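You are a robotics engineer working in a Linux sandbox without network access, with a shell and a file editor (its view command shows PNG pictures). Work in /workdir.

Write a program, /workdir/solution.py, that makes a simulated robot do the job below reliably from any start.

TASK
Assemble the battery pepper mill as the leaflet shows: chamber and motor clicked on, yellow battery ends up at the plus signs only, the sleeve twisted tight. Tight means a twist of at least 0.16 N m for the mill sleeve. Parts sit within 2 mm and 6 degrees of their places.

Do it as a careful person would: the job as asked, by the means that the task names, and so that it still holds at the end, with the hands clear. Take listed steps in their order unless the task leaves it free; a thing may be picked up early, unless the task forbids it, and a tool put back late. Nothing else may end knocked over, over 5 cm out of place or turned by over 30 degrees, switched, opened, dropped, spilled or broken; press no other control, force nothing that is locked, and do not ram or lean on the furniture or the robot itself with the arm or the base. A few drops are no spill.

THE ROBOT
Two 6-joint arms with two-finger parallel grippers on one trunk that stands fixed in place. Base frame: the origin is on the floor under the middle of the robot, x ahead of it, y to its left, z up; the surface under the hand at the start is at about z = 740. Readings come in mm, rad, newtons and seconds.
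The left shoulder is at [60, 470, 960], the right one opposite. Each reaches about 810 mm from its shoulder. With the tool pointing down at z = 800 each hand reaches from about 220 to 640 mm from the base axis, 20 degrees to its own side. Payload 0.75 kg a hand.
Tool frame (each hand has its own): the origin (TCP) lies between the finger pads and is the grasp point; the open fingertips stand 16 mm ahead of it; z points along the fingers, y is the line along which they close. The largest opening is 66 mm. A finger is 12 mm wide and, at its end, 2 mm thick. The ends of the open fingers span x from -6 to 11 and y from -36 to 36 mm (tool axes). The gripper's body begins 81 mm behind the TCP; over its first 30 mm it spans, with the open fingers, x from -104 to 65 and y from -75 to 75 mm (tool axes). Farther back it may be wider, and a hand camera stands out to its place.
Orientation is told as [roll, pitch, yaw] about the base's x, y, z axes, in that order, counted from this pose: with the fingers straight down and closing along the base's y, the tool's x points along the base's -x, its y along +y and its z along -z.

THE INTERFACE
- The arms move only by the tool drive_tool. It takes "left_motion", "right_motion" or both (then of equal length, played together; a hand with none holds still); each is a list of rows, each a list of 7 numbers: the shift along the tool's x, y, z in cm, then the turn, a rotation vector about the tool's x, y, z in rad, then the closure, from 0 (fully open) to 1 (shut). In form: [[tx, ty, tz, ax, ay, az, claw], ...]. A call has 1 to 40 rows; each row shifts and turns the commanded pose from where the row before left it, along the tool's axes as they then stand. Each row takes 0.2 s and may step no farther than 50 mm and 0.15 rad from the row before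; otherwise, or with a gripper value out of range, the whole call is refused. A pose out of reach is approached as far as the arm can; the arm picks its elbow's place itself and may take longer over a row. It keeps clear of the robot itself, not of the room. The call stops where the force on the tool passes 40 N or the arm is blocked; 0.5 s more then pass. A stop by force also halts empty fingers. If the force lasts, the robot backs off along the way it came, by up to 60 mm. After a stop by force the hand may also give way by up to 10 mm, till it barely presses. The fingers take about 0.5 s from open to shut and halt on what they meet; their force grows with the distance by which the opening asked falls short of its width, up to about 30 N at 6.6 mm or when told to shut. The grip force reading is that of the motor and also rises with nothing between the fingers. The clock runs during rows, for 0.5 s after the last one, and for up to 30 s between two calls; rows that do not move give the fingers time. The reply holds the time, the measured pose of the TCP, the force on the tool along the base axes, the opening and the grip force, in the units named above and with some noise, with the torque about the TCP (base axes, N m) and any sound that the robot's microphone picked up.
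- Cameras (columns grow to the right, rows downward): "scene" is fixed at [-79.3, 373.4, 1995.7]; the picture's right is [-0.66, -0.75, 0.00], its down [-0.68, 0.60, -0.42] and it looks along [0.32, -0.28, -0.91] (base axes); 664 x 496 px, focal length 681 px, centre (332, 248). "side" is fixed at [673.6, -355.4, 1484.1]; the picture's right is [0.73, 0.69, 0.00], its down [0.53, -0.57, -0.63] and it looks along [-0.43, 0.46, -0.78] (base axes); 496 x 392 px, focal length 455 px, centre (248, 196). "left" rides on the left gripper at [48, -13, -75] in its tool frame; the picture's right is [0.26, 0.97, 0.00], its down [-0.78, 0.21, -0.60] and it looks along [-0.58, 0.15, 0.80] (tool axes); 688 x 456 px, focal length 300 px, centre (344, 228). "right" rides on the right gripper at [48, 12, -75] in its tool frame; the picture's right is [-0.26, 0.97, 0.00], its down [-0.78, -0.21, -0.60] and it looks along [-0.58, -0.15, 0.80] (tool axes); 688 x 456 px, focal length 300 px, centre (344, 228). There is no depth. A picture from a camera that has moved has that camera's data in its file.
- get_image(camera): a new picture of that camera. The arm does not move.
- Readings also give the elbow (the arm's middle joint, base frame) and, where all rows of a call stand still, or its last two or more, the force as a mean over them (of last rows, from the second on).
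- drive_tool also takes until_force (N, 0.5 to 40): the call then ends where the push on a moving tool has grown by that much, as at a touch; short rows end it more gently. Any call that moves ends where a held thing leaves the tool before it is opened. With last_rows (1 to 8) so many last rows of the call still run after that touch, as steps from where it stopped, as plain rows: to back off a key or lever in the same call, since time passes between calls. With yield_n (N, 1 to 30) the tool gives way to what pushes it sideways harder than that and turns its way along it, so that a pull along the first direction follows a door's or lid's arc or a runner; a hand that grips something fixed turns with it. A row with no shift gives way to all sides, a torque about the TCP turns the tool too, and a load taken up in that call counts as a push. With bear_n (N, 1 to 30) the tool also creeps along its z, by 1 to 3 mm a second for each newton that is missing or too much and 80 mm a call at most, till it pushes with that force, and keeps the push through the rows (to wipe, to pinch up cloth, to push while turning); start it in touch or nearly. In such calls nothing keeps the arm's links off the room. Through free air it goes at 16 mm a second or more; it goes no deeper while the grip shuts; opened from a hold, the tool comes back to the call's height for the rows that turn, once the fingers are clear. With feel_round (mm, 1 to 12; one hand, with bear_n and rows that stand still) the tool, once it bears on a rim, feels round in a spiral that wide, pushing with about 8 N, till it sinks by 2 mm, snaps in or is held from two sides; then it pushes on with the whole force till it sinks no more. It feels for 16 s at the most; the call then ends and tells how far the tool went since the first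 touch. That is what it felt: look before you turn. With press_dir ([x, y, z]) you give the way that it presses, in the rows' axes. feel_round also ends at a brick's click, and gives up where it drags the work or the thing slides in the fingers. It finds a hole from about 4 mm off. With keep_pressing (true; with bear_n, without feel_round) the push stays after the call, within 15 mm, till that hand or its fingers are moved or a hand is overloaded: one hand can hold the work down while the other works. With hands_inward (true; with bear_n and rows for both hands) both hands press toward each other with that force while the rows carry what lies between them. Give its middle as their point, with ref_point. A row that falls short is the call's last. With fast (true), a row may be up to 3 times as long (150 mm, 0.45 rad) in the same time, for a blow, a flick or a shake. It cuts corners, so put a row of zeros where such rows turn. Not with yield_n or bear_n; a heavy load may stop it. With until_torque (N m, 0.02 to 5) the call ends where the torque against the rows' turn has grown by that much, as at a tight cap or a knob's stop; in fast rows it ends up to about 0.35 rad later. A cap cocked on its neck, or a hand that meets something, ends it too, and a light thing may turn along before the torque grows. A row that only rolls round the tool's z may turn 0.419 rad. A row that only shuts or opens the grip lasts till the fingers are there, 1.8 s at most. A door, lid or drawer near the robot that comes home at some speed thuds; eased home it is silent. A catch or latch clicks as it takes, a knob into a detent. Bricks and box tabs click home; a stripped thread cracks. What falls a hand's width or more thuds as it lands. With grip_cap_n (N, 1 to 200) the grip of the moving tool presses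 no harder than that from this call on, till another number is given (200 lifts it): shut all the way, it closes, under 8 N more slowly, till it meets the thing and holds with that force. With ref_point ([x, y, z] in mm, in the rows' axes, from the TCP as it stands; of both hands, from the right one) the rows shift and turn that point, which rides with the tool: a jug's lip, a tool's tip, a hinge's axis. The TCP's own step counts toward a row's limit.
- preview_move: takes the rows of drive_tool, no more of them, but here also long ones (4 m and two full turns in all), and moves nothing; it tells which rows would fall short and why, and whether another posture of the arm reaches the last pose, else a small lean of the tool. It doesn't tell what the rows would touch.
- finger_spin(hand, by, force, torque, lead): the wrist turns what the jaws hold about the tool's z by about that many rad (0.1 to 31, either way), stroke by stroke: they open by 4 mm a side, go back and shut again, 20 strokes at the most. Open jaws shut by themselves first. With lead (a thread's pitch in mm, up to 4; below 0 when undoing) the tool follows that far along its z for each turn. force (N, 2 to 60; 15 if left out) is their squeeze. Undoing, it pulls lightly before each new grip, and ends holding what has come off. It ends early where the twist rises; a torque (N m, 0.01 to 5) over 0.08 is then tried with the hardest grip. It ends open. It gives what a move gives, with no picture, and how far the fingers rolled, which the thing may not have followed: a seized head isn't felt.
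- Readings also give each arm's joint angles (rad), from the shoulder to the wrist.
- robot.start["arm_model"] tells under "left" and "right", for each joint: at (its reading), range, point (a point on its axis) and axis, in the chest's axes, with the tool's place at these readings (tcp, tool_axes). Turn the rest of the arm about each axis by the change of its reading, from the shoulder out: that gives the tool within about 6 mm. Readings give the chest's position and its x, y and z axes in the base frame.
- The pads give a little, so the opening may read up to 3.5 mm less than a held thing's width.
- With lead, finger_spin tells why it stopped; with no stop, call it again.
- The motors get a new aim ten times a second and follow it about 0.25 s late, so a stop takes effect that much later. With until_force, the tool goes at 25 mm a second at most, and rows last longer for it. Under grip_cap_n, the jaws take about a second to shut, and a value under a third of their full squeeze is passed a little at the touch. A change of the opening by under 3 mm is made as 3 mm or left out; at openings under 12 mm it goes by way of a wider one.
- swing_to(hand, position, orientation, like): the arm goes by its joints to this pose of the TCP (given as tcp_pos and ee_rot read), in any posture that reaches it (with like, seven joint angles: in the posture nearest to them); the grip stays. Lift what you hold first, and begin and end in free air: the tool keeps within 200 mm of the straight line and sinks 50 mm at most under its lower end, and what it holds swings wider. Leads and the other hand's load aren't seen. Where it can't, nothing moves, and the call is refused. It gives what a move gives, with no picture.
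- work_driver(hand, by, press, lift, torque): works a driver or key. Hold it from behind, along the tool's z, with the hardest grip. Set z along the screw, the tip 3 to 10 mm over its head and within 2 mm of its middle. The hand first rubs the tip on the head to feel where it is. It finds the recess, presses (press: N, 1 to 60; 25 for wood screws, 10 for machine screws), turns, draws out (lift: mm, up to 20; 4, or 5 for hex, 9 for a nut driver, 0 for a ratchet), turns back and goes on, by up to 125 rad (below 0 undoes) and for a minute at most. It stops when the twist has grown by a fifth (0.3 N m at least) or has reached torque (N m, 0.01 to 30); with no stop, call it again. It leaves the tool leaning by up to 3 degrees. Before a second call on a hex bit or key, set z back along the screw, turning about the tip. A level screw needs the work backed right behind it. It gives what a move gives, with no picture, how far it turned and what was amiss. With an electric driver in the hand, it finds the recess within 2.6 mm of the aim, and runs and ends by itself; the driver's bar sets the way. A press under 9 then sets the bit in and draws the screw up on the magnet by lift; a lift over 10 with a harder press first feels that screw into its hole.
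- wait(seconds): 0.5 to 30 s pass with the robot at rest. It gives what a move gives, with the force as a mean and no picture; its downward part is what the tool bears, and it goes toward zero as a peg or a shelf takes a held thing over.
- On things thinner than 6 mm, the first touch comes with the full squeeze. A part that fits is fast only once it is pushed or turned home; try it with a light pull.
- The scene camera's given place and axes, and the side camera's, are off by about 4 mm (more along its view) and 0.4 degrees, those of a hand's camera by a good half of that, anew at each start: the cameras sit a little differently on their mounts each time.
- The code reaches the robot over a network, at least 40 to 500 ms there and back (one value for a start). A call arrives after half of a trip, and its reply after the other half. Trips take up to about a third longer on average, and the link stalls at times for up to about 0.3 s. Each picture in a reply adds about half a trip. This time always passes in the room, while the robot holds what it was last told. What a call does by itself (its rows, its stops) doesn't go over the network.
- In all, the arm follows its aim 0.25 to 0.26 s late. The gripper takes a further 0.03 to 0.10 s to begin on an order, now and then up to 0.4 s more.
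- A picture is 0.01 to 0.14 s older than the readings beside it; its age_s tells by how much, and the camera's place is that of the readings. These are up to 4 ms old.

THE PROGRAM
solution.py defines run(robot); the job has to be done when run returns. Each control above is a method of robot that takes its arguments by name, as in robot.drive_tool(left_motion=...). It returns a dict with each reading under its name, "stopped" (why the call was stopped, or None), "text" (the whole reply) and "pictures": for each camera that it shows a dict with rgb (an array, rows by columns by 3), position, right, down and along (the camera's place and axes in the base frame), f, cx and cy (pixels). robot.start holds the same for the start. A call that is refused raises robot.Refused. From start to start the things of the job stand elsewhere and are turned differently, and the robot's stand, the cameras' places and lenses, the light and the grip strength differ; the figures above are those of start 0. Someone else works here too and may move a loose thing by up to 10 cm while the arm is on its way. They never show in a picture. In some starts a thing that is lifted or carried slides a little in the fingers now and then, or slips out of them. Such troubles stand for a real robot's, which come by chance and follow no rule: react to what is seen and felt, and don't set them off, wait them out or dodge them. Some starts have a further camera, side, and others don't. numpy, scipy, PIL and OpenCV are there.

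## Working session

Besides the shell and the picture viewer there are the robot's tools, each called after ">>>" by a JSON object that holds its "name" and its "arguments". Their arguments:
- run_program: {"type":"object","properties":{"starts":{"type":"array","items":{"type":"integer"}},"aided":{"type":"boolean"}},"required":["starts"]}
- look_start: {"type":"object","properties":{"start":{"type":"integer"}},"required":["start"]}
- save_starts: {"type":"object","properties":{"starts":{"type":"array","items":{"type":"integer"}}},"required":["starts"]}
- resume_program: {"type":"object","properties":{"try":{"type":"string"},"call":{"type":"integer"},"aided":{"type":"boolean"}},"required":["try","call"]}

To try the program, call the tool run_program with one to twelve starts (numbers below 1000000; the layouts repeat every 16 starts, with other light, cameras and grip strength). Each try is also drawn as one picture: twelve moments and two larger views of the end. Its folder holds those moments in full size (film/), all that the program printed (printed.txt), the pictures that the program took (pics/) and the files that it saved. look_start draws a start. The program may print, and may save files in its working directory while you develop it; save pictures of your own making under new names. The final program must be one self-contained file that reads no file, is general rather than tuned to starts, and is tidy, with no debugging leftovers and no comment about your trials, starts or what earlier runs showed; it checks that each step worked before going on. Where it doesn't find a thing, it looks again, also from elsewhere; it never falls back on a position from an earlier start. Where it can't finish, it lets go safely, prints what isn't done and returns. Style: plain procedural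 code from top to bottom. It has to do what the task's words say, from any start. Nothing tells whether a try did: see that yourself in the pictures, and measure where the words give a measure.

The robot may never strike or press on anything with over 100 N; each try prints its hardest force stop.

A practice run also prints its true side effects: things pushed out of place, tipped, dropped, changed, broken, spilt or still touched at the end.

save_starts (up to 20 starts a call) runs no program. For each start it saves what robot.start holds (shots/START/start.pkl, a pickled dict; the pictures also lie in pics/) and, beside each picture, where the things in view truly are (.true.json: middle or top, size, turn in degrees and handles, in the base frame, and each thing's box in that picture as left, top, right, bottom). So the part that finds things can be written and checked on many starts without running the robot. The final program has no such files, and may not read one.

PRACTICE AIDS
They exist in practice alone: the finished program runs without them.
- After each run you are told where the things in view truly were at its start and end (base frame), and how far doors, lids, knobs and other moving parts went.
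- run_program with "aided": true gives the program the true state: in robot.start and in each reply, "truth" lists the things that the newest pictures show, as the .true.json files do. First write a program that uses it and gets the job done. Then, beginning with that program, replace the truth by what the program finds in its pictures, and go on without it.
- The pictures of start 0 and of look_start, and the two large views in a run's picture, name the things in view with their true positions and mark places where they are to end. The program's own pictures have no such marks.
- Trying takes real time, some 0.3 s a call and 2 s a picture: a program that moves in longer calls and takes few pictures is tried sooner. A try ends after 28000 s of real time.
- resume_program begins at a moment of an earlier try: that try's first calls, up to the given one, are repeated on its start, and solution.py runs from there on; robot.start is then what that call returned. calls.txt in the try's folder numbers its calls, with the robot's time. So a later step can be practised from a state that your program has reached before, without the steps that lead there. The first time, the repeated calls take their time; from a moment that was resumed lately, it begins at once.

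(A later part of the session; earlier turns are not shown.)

```bash
cd /workdir; cat dev/src/n_search.py; cat dev/src/g_find.py
```

```text
# ---------------------------------------------------------------- searching the table

WANTED = [SLEEVE, FOOT, MOTOR, BATTERY, BATTERY, BATTERY, BATTERY, RING, CHAMBER, SHAFT]


def missing():
    """The shapes of the parts whose places are not known, the most telling ones first."""
    shapes = list(WANTED)
    for part in WORLD.parts:
        shapes.remove(part.shape)
    return shapes


def survey():
    """Pictures of the table from both hands. Each further survey is taken from somewhat other places."""
    rng, views = np.random.default_rng(WORLD.surveys), []
    scatter = np.array([25, 25, 0, 10, 3, 10]) * (WORLD.surveys > 0)
    WORLD.surveys += 1
    for hand in HANDS:
        park(OTHER[hand])
        if not ARM[hand].held:
            set_opening(hand, FULL_OPENING)
        for pose in rng.normal(SURVEY, scatter):
            for rise in (0, 40, 80, 120):
                q = mirrored_posture(hand, pose + [0, 0, rise, 0, 0, 0])
                path = leeway(q) > 0.02 and clearance(hand, q, load=ARM[hand].held)[0] > 25 and plan_path(hand, q)
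                if path:
                    take_path(hand, path)
                    views.append(steady_look(hand))
                    break
        park(hand)
    return views


def mill_views(views):
    return best_views(WORLD.mill[-1], views, others_than(*WORLD.mill), 5)


def may_be_on_mill(shape):
    return WORLD.mill and [shape] == ORDER[len(WORLD.mill):][:1] and (shape is not BATTERY or WORLD.wells)


def find_mill(views, volume):
    """Fits the mill to a survey: where it was, or else wherever something as red as its foot stands.

    It is also tried with its next part on it, if that is missing. A mill that is not found and has nothing
    clicked on it yet is looked for as single parts.
    """
    foot, before, best = WORLD.mill[0], states(WORLD.mill), (SURE, None)
    spots = [guess.pos for guess in colour_guesses(FOOT, volume, 8) if abs(guess.rot[2, 2]) > 0.9]
    shifts = [np.zeros(3)] + [(spot - foot.pos) * [1, 1, 0] for spot in spots]
    for shift, with_next in itertools.product(shifts, {False, any(map(may_be_on_mill, missing()))}):
        recall(before, shift=shift)
        group = WORLD.mill + ([next_seat()] if with_next else [])
        if locate(group, mill_views(views), NEARBY[:1]):
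            best = max(best, (group_score(group), states(WORLD.mill)), key=lambda tried: tried[0])
    recall(best[1] or before)
    if not best[1]:
        if on_mill(CHAMBER):
            raise Trouble('the mill is not to be seen standing on the table')
        WORLD.parts, WORLD.mill = others_than(*WORLD.mill), []


def find_part(shape, views, volume):
    """A missing part: on the mill if it is the next one and is seen there, else the best match on the table."""
    if may_be_on_mill(shape):
        part = next_seat()
        if seen_on_mill(part, mill_views(views)) and part.score > SURE + 0.05:
            part.checks = MOST_CHECKS
            return part
    found = candidates(shape, volume, views, WORLD.parts)
    for part in found:
        part.worth -= 0.15 * sum(decoy.shape is shape and norm(middle(decoy) - middle(part)) < 12
                                 for decoy in WORLD.decoys)
    print('DEV found', shape.name, [(middle(p).round().tolist(), round(float(p.worth), 2)) for p in found[:2]])  # DEV
    return max((part for part in found if part.worth > 0.33), key=lambda part: part.worth, default=None)


def search():
    """Looks over the table, checks that the known parts are in their places, and finds the others."""
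    views = survey()
    if not WORLD.calibrated:
        if not calibrate(views):
            for hand in HANDS:
                set_calibration(hand, np.zeros(30))
            raise Trouble('the pictures do not agree well enough to calibrate the arms')
        WORLD.calibrated = True
        find_stands(views)
        find_edge(views)
    find_boards(views)
    find_parts(views)
    find_clutter(views)
    WORLD.in_doubt = bool(missing()) and WORLD.surveys < 2
    if missing():
        raise Trouble('not to be seen: ' + ', '.join(shape.name for shape in missing()))


def find_parts(views):
    fine, coarse = (colour_volume(views, AREA_LOW, AREA_HIGH, voxel) for voxel in (3.5, 7))

    def account_for(part):
        take_out(fine, part)
        take_out(coarse, part)
        note_cradle(part)

    for part in others_than(*WORLD.mill):
        if not part.hand:
            if locate([part], best_views(part, views, others_than(part), 5), NEARBY[:1]) and part.score > SURE + 0.05:
                account_for(part)
            else:
                WORLD.parts.remove(part)
    if WORLD.mill:
        find_mill(views, coarse)
    for part in WORLD.mill:
        account_for(part)
    for shape in missing():
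        part = find_part(shape, views, coarse if shape in (FOOT, MOTOR, SLEEVE) else fine)
        if part:
            WORLD.parts.append(part)
            account_for(part)


# ---------------------------------------------------------------- finding things on the table

AREA_LOW, AREA_HIGH = np.array([160.0, -480.0]), np.array([740.0, 600.0])
CELL = 2.0
BOARD_SIZES = ((200, 200), (190, 200))
STANDING = (FOOT, RING, SHAFT, CHAMBER)


def mean_colours(views, points, colours):
    """How like each colour some points look, on average over the pictures that show them."""
    flat = points.reshape(-1, 3).astype(np.float32)
    total, count = np.zeros((len(flat), len(colours)), np.float32), np.full(len(flat), len(views) / 30, np.float32)
    for view in views:
        pixels, depth = project(view, flat)
        index = np.flatnonzero(in_picture(view, pixels, depth))
        columns, rows = np.rint(pixels[index]).astype(int).T
        clear = covered_pixels(view, WORLD.stands)[rows, columns] == 0
        total[index[clear]] += np.dstack([layers(view)[c] for c in colours])[rows[clear], columns[clear]]
        count[index[clear]] += 1
    return {c: (total[:, i] / count / 255).reshape(points.shape[:-1]) for i, c in enumerate(colours)}


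def find_stands(views):
    """The leaflets that stand facing the robot, each from a plane of printed points and the paper along it."""
    rng, stands = np.random.default_rng(0), []
    points = WORLD.landmarks[WORLD.landmarks[:, 2] > TABLE + 40]
    WORLD.stands = []
    while len(points) >= 12:
        a, b, c = points[rng.integers(len(points), size=(3, 600))]
        normals = unit(np.cross(b - a, c - a) + 1e-9)
        on_plane = np.abs(normals @ points.T - (normals * a).sum(axis=1, keepdims=True)) < 3
        on_plane &= np.abs(normals @ heading(np.pi, 0.5))[:, None] > 0.88
        chosen = on_plane[on_plane.sum(axis=1).argmax()]
        printed, points = points[chosen], points[~chosen]
        if len(printed) < 12 or np.ptp(printed[:, 2]) < 60:
            break
        centre = np.median(printed, axis=0)
        normal = np.linalg.svd(printed - printed.mean(axis=0), full_matrices=False)[2][2]
        normal *= np.sign(normal[2])
        across = unit(np.cross(UP, normal))
        rising = np.cross(normal, across) / np.cross(normal, across)[2]
        base = centre - normal * np.dot(centre - printed.mean(axis=0), normal) + (TABLE - centre[2]) * rising
        spots = np.arange(-450.0, 450.0, 5)
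        paper = mean_colours(views, base + spots[:, None, None] * across
                             + np.arange(8.0, 40, 4)[:, None] * rising, ['pale'])['pale'].mean(axis=1) > 0.45
        known = np.percentile((printed - base) @ across, [3, 97])
        between = (spots > known[0] - 3) & (spots < known[1] + 3)
        print('DEV stand', len(printed), normal, base.round(), paper[between].mean())  # DEV
        if paper[between].mean() > 0.4:
            runs = ndimage.label(ndimage.binary_closing(paper | between, np.ones(7)))[0]
            ends = spots[runs == runs[np.abs(spots - known.mean()).argmin()]][[0, -1]] + [-5, 5]
            ridge = max(printed[:, 2].max() + 15 - TABLE, 265) * rising
            stands.append(hull([base + end * across + step for end in ends
                                for step in (-10 * rising, ridge, ridge * [2, 2, 0] - 10 * UP)]))
            points = points[solid_distance(stands[-1], points) > 15]
    WORLD.stands = stands


def cells(points):
    """Indices into the height map."""
    index = np.clip((points[..., :2] - AREA_LOW) / CELL + 0.5, 0, np.array(WORLD.floor.shape) - 1).astype(int)
    return index[..., 0], index[..., 1]


def grid_points(low, high, step, heights):
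    return np.stack(np.meshgrid(np.arange(low[0], high[0], step), np.arange(low[1], high[1], step), heights,
                                indexing='ij'), axis=-1)


def beyond_rim(points, rot, size):
    """How far some points lie outside a rectangle round the origin."""
    return (np.abs(points @ rot)[..., :2] - np.divide(size, 2)).max(axis=-1)


def find_boards(views):
    """The height map of the table with its two boards, each found by the step in colour all round its rim."""
    grid = grid_points(AREA_LOW, AREA_HIGH, CELL, [BOARD])[:, :, 0]
    around = grid_points((-170, -170), (171, 171), CELL, [0.0])[:, :, 0]
    wood = np.sqrt(mean_colours(views, grid, ['board'])['board'])
    outlines = list(itertools.product(about(2, np.radians(np.arange(0, 180, 1.5))), BOARD_SIZES))
    best, which = np.zeros(wood.shape), np.zeros(wood.shape, int)
    for i, outline in enumerate(outlines):
        inner, outer = (np.abs(beyond_rim(around, *outline) - offset) < 7 for offset in (-7, 7))
        match = cv2.filter2D(wood, -1, inner / inner.sum() - outer / outer.sum())
        best, which = np.maximum(best, match), np.where(match > best, i, which)
    best *= np.all((grid[..., :2] > AREA_LOW + 90) & (grid[..., :2] < AREA_HIGH - 100), axis=-1)
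    WORLD.floor = np.full(wood.shape, TABLE)
    for _ in BOARD_SIZES:
        at = np.unravel_index(best.argmax(), best.shape)
        WORLD.floor[beyond_rim(grid - grid[at], *outlines[which[at]]) < 2] = BOARD
        print('DEV board', best[at].round(2), grid[at], outlines[which[at]][1])  # DEV
        best[norm(grid - grid[at]) < 180] = 0
    print('DEV next board', best.max().round(2))  # DEV


def find_edge(views):
    """The table's near edge: the line across at which most pictures show a step in tone."""
    grid, jumps = grid_points((160, -250), (370, 450), 4.0, [TABLE])[:, ::4, 0], []
    for view in views:
        (near, depth), (far, _) = (project(view, grid + [x, 0, 0]) for x in (-4, 4))
        shown = in_picture(view, near, depth) & (sample(covered_pixels(view), near) == 0)
        jump = norm(sample(layers(view)['tone'], far) - sample(layers(view)['tone'], near))
        jumps.append(np.where(shown, jump, np.nan))
    strength = np.nanpercentile(np.concatenate(jumps + [np.zeros((len(grid), 20))], axis=1), 30, axis=1)
    print('DEV edge', grid[strength.argmax(), 0, 0], strength.round().astype(int))  # DEV
    WORLD.edge = grid[strength.argmax(), 0, 0]


def find_clutter(views):
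    """Boxes round the other things on the table: sharply outlined patches, away from the boards and the parts."""
    grid, tones = grid_points((WORLD.edge + 16, AREA_LOW[1]), AREA_HIGH, 3.0, [TABLE + 15])[:, :, 0], []
    for view in views:
        pixels, depth = project(view, grid)
        shown = in_picture(view, pixels, depth) & (sample(covered_pixels(view, WORLD.stands), pixels) == 0)
        tones.append(np.where(shown[..., None], np.log(sample(layers(view)['tone'], pixels) + 10), np.nan))
    tone = np.ma.median(np.ma.masked_invalid(tones), axis=0)
    contrast = cv2.morphologyEx(tone.filled(0), cv2.MORPH_GRADIENT, np.ones((3, 3))).max(axis=2)
    known = ndimage.binary_dilation((WORLD.floor[cells(grid)] > TABLE) | np.ma.getmaskarray(tone)[..., 0], iterations=8)
    for part in WORLD.parts:
        known |= norm(grid - middle(part)) < 25 + 0.8 * part.shape.height
    odd = ndimage.binary_fill_holes(ndimage.binary_closing(contrast > 0.125, np.ones((3, 3))) & ~known)
    patches, count = ndimage.label(ndimage.binary_opening(odd, np.ones((9, 9))))
    boxes = [cv2.boxPoints(cv2.minAreaRect(grid[patches == i + 1][:, :2].astype(np.float32))) for i in range(count)]
    WORLD.clutter = [hull([(*corner, z) for corner in box for z in (TABLE - 10, TABLE + 28)]) for box in boxes]


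def note_cradle(part):
    """A battery that lies on a board lies between four posts. They replace those noted there before."""
    centre, along = middle(part), part.rot[:, 2]
    if part.shape is BATTERY and abs(centre[2] - BOARD - 7) < 4:
        WORLD.posts = [post for post in WORLD.posts if norm(post.corners.mean(axis=0) - centre) > 29]
        WORLD.posts += [hull([centre + a * i * along + b * j * np.cross(UP, along) + c * UP
                              for a in (13, 18.5) for b in (7.5, 13) for c in (-9, 2)])
                        for i in (1, -1) for j in (1, -1)]


def colour_volume(views, low, high, voxel):
    points = grid_points(low, high, voxel, TABLE + voxel * np.arange(0.5, 24 if voxel > 5 else 20))
    return Record(points=points, voxel=voxel,
                  colours=mean_colours(views, points, ['red', 'green', 'yellow', 'steel', 'dark']))


def take_out(volume, part):
    """Removes the colour that a known part accounts for."""
    local = (volume.points - part.pos) @ part.rot
    within = ((np.hypot(local[..., 0], local[..., 1]) < part.shape.radius + 4)
              & (np.abs(local[..., 2] - part.shape.height / 2) < part.shape.height / 2 + 4))
    for colour in volume.colours.values():
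        colour[within] = 0


def upright_to(axes):
    """Rotations that take the z axis to these directions."""
    return about(2, np.arctan2(axes[..., 1], axes[..., 0])) @ about(1, np.arccos(axes[..., 2].clip(-1, 1)))


def resting_height(shape, axes):
    """How high a part's middle lies over its lowest point."""
    rise = axes[..., 2, None]
    return (shape.corners[:, 0] * np.sqrt(1 - rise.clip(-1, 1) ** 2)
            - (shape.corners[:, 1] - shape.height / 2) * rise).max(axis=-1)


def at_rest(shape, centres, axes):
    """The middles of parts with these axes, once they are set down on the table and the boards."""
    down = unit(axes * axes[:, 2:] - UP + [1e-6, 0, 0])
    heights = np.linspace(-0.5, 0.5, 7) * shape.height
    underside = (centres * [1, 1, 0])[:, None] + heights[:, None] * axes[:, None] + 0.9 * shape.radius * down[:, None]
    return np.c_[centres[:, :2], (WORLD.floor[cells(underside)] - underside[..., 2]).max(axis=1)]


def colour_guesses(shape, volume, count):
    """Likely resting poses of a part: its colours have to fill it and to end at its surface."""
    rng = np.random.default_rng(0)
    cloud = rng.uniform(-1, 1, (40000, 3)) * (np.array([shape.radius, shape.radius, shape.height / 2]) + 12)
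    heights = cloud[:, 2] + shape.height / 2
    gaps = shape_distance(shape, np.c_[cloud[:, :2], heights])
    outside = np.abs(cloud[:, 2]) > shape.height / 2
    outside |= norm(cloud[:, :2]) > shape.radius * (shape is not SHAFT)
    fields = [np.maximum.reduce([volume.colours[c] for c in zone[0]]) for zone in shape.zones]
    either = np.maximum.reduce(fields)
    insides = [cloud[(gaps < 0) & (heights > low) & (heights < high)][:40] for _, low, high in shape.zones]
    shell = cloud[outside & (gaps > 5) & (gaps < 12)][:60]

    def scores(centres, axes):
        centres = at_rest(shape, centres, axes)
        start, turns = centres[:, None] - volume.points[0, 0, 0], upright_to(axes)

        def values(field, points):
            index = np.rint((start + points @ turns.transpose(0, 2, 1)) / volume.voxel).astype(int)
            return field[tuple(np.clip(index, 0, np.array(field.shape) - 1).transpose(2, 0, 1))]
        raised = centres[:, 2] - WORLD.floor[cells(centres)] - resting_height(shape, np.rint(axes * UP))
        return (np.prod([values(*zone).mean(axis=1) for zone in zip(fields, insides)], axis=0) ** (1 / len(fields))
                - 0.7 * np.sqrt((values(either, shell) ** 2).mean(axis=1)) - 0.015 * raised.clip(min=0))

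    size = max(2, int(1.3 * shape.radius / volume.voxel))
    peaks = ndimage.uniform_filter(fields[0], size)[:, :, 1:int(45 / volume.voxel)].max(axis=2)
    seeds = volume.points[:, :, 0].reshape(-1, 3)[np.argsort(-peaks.ravel())[:peaks.size // 16]]
    lying = [heading(a) for a in np.arange(16) * np.pi / 8]
    axes = np.array([UP, -UP] + lying + [unit(UP + 0.45 * way) for way in lying[::2]])
    table = np.array([scores(seeds, np.tile(axis, (len(seeds), 1))) for axis in axes])
    best, starts = table.max(axis=0), []
    for _ in range(40):
        i = best.argmax()
        starts += [np.r_[seeds[i], axes[k]] for k in (0, 1, *np.argsort(-table[2:, i])[:5] + 2)]
        best[norm(seeds - seeds[i]) < 6 + shape.radius / 2] = -1
    centres, axes = np.hsplit(np.array(starts), 2)
    value, upright = scores(centres, axes), np.abs(axes[:, 2]) > 0.99
    for step in 0.96 ** np.arange(60):
        tried = (centres + step * (2 + shape.height / 10) * rng.normal(size=centres.shape),
                 unit(axes + 0.14 * step * rng.normal(size=axes.shape) * [1, 1, 0.3] * ~upright[:, None]))
        gain = scores(*tried)
        better = gain > value
        for kept, new in zip((centres, axes, value), tried + (gain,)):
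            kept[better] = new[better]
    centres, guesses = at_rest(shape, centres, axes), []
    rank = value + 0.08 * (axes[:, 2] > 0.99 if shape in STANDING else np.abs(axes[:, 2]) < 0.2)
    while len(guesses) < count and rank.max() > 0.05:
        i = rank.argmax()
        guesses.append(new_part(shape, centres[i] - axes[i] * shape.height / 2, upright_to(axes[i])))
        guesses[-1].colour = value[i]
        near = norm(centres - centres[i]) < 10 + shape.height / 4
        rank[near] -= np.where(axes[near] @ axes[i] > 0.93, 1, 0.04)
    return guesses


def best_views(part, views, others, count=8):
    """The pictures that show most of a part, and from nearest."""
    cloud = middle(part) + 0.6 * part.shape.radius * np.vstack([np.eye(3), -np.eye(3)])
    worth = [visible(view, cloud, others).mean() / norm(view.pos - middle(part)) for view in views]
    return [views[i] for i in np.argsort(worth)[::-1][:count] if worth[i] > 0]


def flipped(part):
    rot = part.rot @ about(0, np.pi)
    return new_part(part.shape, middle(part) - rot[:, 2] * part.shape.height / 2, rot)


def slanted(part):
    """The ways in which a short part that stands at the edge of a board may lean on it."""
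    shape, rise = part.shape, np.arccos(min((BOARD - TABLE) / (1.5 * part.shape.radius), 1))
    if shape.height > 2.5 * shape.radius or level_room(middle(part)) > shape.radius + 8:
        return []
    axes = [np.copysign(1, part.rot[2, 2]) * heading(azimuth, rise) for azimuth in np.arange(8) * np.pi / 4]
    return [new_part(shape, middle(part) - axis * shape.height / 2, aligned(part.rot, UP, axis)) for axis in axes]


def is_resting(part):
    return TABLE - 4 < middle(part)[2] - resting_height(part.shape, part.rot[:, 2]) < BOARD + 4


def candidates(shape, volume, views, known):
    """Matches for a part that is not among the known ones, the likeliest first."""
    found = []
    for guess in colour_guesses(shape, volume, 24):
        near, swing = best_views(guess, views, known), 3.0 / max(shape.height / 2, shape.radius + 5)
        if not near:
            continue
        fit_part(guess, near, max(2.5, shape.height / 25), swing, known, starts=50)
        twins = [guess]
        if guess.score > 0.12 and shape is not BATTERY:
            twins += [flipped(guess)] + slanted(guess)
            if shape.height > 2.5 * shape.radius:
                twins += [new_part(shape, twin.pos + way * shape.height / 9 * twin.rot[:, 2], twin.rot)
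                          for twin in twins for way in (1, -1)]
            for twin in twins:
                fit_part(twin, near, 2.5, swing, known)
        part = max(twins, key=lambda twin: twin.score * twin.support ** 0.5 * is_resting(twin))
        part.worth = part.score * min(part.support / 150, 1) + 0.2 * guess.colour
        print('DEV guess', shape.name, middle(part), part.rot[:, 2], '%.2f %.2f %d' % (part.score, guess.colour, part.support), [(round(t.score, 2), t.support) for t in twins]) if LOUD > 2 else 0  # DEV
        if is_resting(part):
            found.append(part)
            if part.worth > (0.78 if shape is RING else 0.52):
                break
    return sorted(found, key=lambda part: -part.worth)
```

```bash
cd /workdir && cat dev/src/h_plan.py dev/src/i_look.py; ls runs/047_start267 runs/047_start267/film | head -40; ls runs/047_start267/pics | wc -l; df -h . | tail -1
```

```text
# ---------------------------------------------------------------- keeping clear of things

TRUNK = [hull([(x, y, z) for y in span for x, z in ((-200, 500), (-200, top), (back, top), (192, ledge), (192, 500))])
         for span, back, top, ledge in (((-340, 340), 90, 960, 848), ((330, 620), 135, 1020, 900),
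                                        ((-620, -330), 135, 1020, 900))]
LINK = convex([(-30, -40, 40, -40, 40), (330, -40, 40, -40, 40)], 400)
TRAVEL_GAP = 20.0


def arm_solids(hand, q):
    """A hand and its forearm as convex solids, each with the frame that it is given in."""
    _, joints, pos, rot = chain(hand, q)
    solids = [(solid, pos, rot) for solid in BODY]
    for side in (1, -1):
        solids += [(solid, pos + side * ARM[hand].width / 2 * rot[:, 1], rot * [1, side, 1]) for solid in FINGER]
    for start, end in (joints[1:3], joints[2:4]):
        solids.append((LINK, start, upright_to(unit(end - start))))
    return solids


def clearance(hand, q, width=None, load=None, ignore=(), other=None, aloft=False):
    """The smallest gap between an arm and anything else, for each of some postures.

    The load is the part in the hand, if it is to count; other is the posture of the other arm.
    Aloft, the gap to the table counts for less, so that ways lead high over whatever lies there.
    """
    q, width = np.atleast_2d(q), ARM[hand].width if width is None else width
    finger = np.concatenate([solid.skin for solid in FINGER + FINGER_END]) + [0, width / 2, 0]
    local = [finger, finger * [1, -1, 1]] + [solid.skin for solid in BODY]
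    local = np.concatenate(local + ([load.pos + load.shape.skin @ load.rot.T] if load else []))
    _, joints, pos, rot = chain(hand, q)
    forearm = joints[:, 2, None] + np.linspace(0, 1, 8)[:, None] * (joints[:, 3] - joints[:, 2])[:, None]
    points = np.concatenate([pos[:, None] + local @ rot.transpose(0, 2, 1), forearm], axis=1).astype(np.float32)
    padding = np.r_[ramp(local[:, 2], -20, -70) * 6, np.full(8, 42.0)]
    gap = (points[..., 2] - WORLD.floor[cells(points)] - padding) * (0.3 if aloft else 1) + padding
    partner = OTHER[hand]
    things = [(solid, np.zeros(3), np.eye(3)) for solid in WORLD.stands + WORLD.clutter + WORLD.posts + TRUNK]
    things += arm_solids(partner, posture(partner) if other is None else other)
    things += [(part.shape, *world_pose(part)) for part in WORLD.parts + WORLD.decoys * WORLD.in_doubt
               if part.hand != hand and part not in ignore]
    coordinates = points.transpose(0, 2, 1).copy()
    low, high = coordinates.min(axis=2) - 70, coordinates.max(axis=2) + 70
    for thing, origin, axes in things:
        round_part = hasattr(thing, 'field')
        corners = origin + (thing.skin if round_part else thing.corners) @ axes.T
        near = np.all((low < corners.max(axis=0)) & (high > corners.min(axis=0)), axis=1)
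        if near.any():
            distance = shape_distance if round_part else solid_distance
            gap[near] = np.minimum(gap[near], distance(thing, (points[near] - origin) @ axes))
    return (gap - padding).min(axis=1)


def sweep(a, b):
    """About how far the gripper's parts go between two postures."""
    return norm((b - a) * [500, 500, 450, 250, 300, 110])


def plan_path(hand, goal):
    """Postures to pass through on the way to the goal: two random trees, grown until they meet, or None."""
    ends, load = np.array([posture(hand), goal]), ARM[hand].held
    end_gaps = clearance(hand, ends, load=load, aloft=True)

    def free_share(a, b):
        line = np.linspace(a, b, int(sweep(a, b) / 14) + 2)
        needed = (end_gaps - 1.5 + 0.06 * sweep(line[:, None], ends)).min(axis=1).clip(max=TRAVEL_GAP)
        for first in range(0, len(line), 24):
            blocked = clearance(hand, line[first:first + 24], load=load, aloft=True) < needed[first:first + 24]
            if blocked.any():
                return max(first + blocked.argmax() - 2, 0) / (len(line) - 1)
        return 1.0

    def grow(tree, target):
        branch = min(tree, key=lambda b: sweep(b[-1], target))
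        share = free_share(branch[-1], target)
        if share > 0:
            tree.append(branch + [branch[-1] + share * (target - branch[-1])])
        return share

    rng, trees = WORLD.rng, [[[ends[0]]], [[ends[1]]]]
    if end_gaps[1] < 1:
        return None
    if free_share(*ends) == 1:
        return [goal]
    for attempt in range(300):
        side = attempt % 2
        target = ends[side] + rng.random() * (ends[1 - side] - ends[side]) * (attempt % 4 > 1)
        target = target + (0.3 + attempt / 100) * rng.normal([0, -0.7, 0, 0, 0, 0], [0.5, 0.4, 0.5, 0.5, 0.5, 0.5])
        if grow(trees[side], target.clip(JOINT_LOW, JOINT_HIGH)) and grow(trees[1 - side], trees[side][-1][-1]) == 1:
            path, short = trees[0][-1] + trees[1][-1][-2::-1], [ends[0]]
            while len(path) > 1:
                skip = next((i for i in range(len(path) - 1, 1, -1) if free_share(path[0], path[i]) == 1), 1)
                path = path[skip:]
                short.append(path[0])
            return short[1:]
    return None


def take_path(hand, path):
    for via in path:
        follow(hand, [via])
    print('DEV arrived', hand, len(path), (tool_pose(hand)[0] - forward(hand, path[-1])[0]).round(1), np.degrees(norm(turn_vector(tool_pose(hand)[1] @ forward(hand, path[-1])[1].T))).round(1), (1000 * (posture(hand) - path[-1])).round(), path[-1]) if LOUD > 2 else 0  # DEV


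def travel(hand, goal):
    """Takes an arm to a posture through free air."""
    path = plan_path(hand, goal)
    if not path:
        raise Trouble(f'there is no free way for the {hand} hand')
    take_path(hand, path)


def parked(hand):
    return mirrored_posture(hand, PARKING)


def park(hand):
    if sweep(posture(hand), parked(hand)) > 40:
        travel(hand, parked(hand))


def line_to(hand, pos, rot, spacing=12.0):
    """Postures along the straight line from the tool's present pose to this one."""
    q, (start, axes), path = posture(hand), tool_pose(hand), []
    swing = turn_vector(rot @ axes.T)
    for share in np.linspace(0, 1, int(max(norm(pos - start), 150 * norm(swing)) / spacing) + 2)[1:]:
        q = posture_near(hand, start + share * (pos - start), turn(share * swing) @ axes, q)
        path.append(q)
    return path


def shift_hand(hand, shift):
    """A straight move that keeps the tool's orientation."""
    pos, rot = tool_pose(hand)
    follow(hand, line_to(hand, pos + shift, rot), fine=True)


def withdraw(hand):
    """Takes a hand that is close to something away from it: upward with a load, else where there is most room."""
    load = ARM[hand].held
    for _ in range(6):
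        if clearance(hand, posture(hand), load=load)[0] > (TRAVEL_GAP if load else 12):
            break
        pos, rot = tool_pose(hand)
        ways = [UP] if load else [-rot[:, 2], UP]
        shift_hand(hand, 25 * max(ways, key=lambda way: clearance(hand, line_to(hand, pos + 25 * way, rot)).mean()))


def glide(hand, pos, rot, point, way):
    """Advances a point of the tool along a line to its place in this pose, in short, corrected steps.

    Tells how far short of it the tool has stayed. Where something blocks it, it takes the push off again.
    """
    arm = ARM[hand]
    lag, friction, unloaded, waited = 0.0, 6.0, arm.command, 0
    for _ in range(90):
        miss = pose_error(hand, pos, rot, point)[0]
        left = miss @ way
        aside, step = miss - left * way, min(left, np.clip(left / 4, 1.5, 8.0))
        TRACE.append('%.1f(%.1f,%.1f|%.0f)' % (left, norm(aside), lag, -arm.force @ way))  # DEV
        if left < 0.4:
            break
        if norm(aside) > 2.5 and waited < 4:
            nudge(hand, point, 0.6 * aside, rot)
            waited += 1
            continue
        nudge(hand, point, step * way + 0.5 * aside, rot)
        gained, push = left - pose_error(hand, pos, rot, point)[0] @ way, -arm.force @ way
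        lag = lag + step - gained if gained < 0.4 * step else 0.0
        if lag == 0:
            friction, unloaded = max(push, 0.7 * friction + 0.3 * push), arm.command
        elif lag > 14 or (lag > 2 and push > friction + 3):
            drive(hand, [unloaded])
            break
    print('DEV glide', *TRACE) if LOUD > 1 else 0; TRACE.clear()  # DEV
    return left


# ---------------------------------------------------------------- looking closely

def camera_postures(hand, target, distances):
    """Postures from which a hand's camera sees a point beyond its fingertips."""
    distance, *angles = np.reshape(np.meshgrid(distances, np.arange(0, 360, 20), (0, 15, 30, 50, 70, 90),
                                               (0, 180, 90, -90)), (4, -1))
    rot, (place, axes) = tool_axes(*np.radians(angles)), camera_mount(hand)
    aim = place + distance[:, None] * (axes @ unit(np.array([0, -0.3, 1])))
    q = inverse(hand, target - np.einsum('nij,nj->ni', rot, aim), rot)
    return q[leeway(q) > 0.08]


def planned_view(hand, q):
    """Where a picture in this posture would be taken from."""
    (pos, rot), (place, axes), partner = forward(hand, q), camera_mount(hand, ARM[hand].mount), OTHER[hand]
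    hands = {hand: (pos, rot, ARM[hand].width), partner: (*tool_pose(partner), ARM[partner].width)}
    return Record(camera=hand, pos=pos + rot @ place, rot=rot @ axes, hands=hands, f=300.0,
                  centre=np.array([344, 228]), rgb=np.empty((456, 688, 0)))


def information(eyes, target):
    """How well pictures from these places fix a point, in each direction."""
    sight = eyes - target
    across = np.eye(3) - 0.95 * unit(sight)[..., :, None] * unit(sight)[..., None, :]
    return across * (150 / norm(sight)[..., None, None]) ** 1.5


def whims(count):
    """Small random costs, so that a step that has failed is tried in another way."""
    return 0.15 * min(WORLD.troubles, 3) * WORLD.rng.random(count)


def look_at(hand, points, views=(), ignore=(), distance=130.0, others=(None,), steepest=1.0):
    """A picture of some points, from where it adds most to the views at hand; None if there is no such place.

    The parts to ignore hide nothing. The arm stays clear of the other one in each of the other postures.
    """
    target, parts = points.mean(axis=0), [part for part in WORLD.parts if part not in ignore]
    if ARM[hand].width < FULL_OPENING - 3 and not ARM[hand].held:
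        set_opening(hand, FULL_OPENING)
    known = 0.03 * np.eye(3) + sum(information(view.pos, target) * visible(view, points, parts).mean()
                                   for view in views)
    q = camera_postures(hand, target, distance * np.array([1, 1.3, 1.7, 2.3]))
    pos, rot = forward(hand, q)
    eyes = pos + rot @ camera_mount(hand)[0]
    gains = information(eyes, target)
    costs = sweep(q, posture(hand)) / 2500 + 6 * (unit(eyes - target)[:, 2] - steepest).clip(min=0) + whims(len(q))
    hopes, choices = np.log(np.linalg.det(known + gains)) - costs, []
    for i in np.argsort(-hopes):
        if len(choices) > 2 and hopes[i] < max(choices)[0]:
            break
        if all(clearance(hand, q[i], load=ARM[hand].held, other=other)[0] > 22 for other in others):
            share = visible(planned_view(hand, q[i]), points, parts).mean()
            if share > 0.3:
                choices.append((np.log(np.linalg.det(known + share ** 2 * gains[i])) - costs[i], i))
    for _, i in sorted(choices, reverse=True)[:3]:
        path = plan_path(hand, q[i])
        if path:
            take_path(hand, path)
            return steady_look(hand)
    return None


def steady_look(hand):
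    pause()
    return look(hand)


def skin_points(part):
    pos, rot = world_pose(part)
    return pos + part.shape.skin[::len(part.shape.skin) // 30 + 1] @ rot.T


def inspect(hand, part, count, views=()):
    """Takes more close pictures of a part."""
    views = list(views)
    for _ in range(count):
        view = look_at(hand, skin_points(part), views, [part], 110 + 0.5 * part.shape.height, steepest=0.9)
        views += [view] if view else []
    return views


runs/047_start267:
calls.txt
film
film.png
pics
printed.txt
solution.py

runs/047_start267/film:
00_0s.png
01_47s.png
02_153s.png
03_239s.png
04_380s.png
05_587s.png
06_901s.png
07_1129s.png
08_1391s.png
09_1730s.png
10_2361s.png
11_2715s.png
854
/dev/vda        252G   14G   68G  17% /
```

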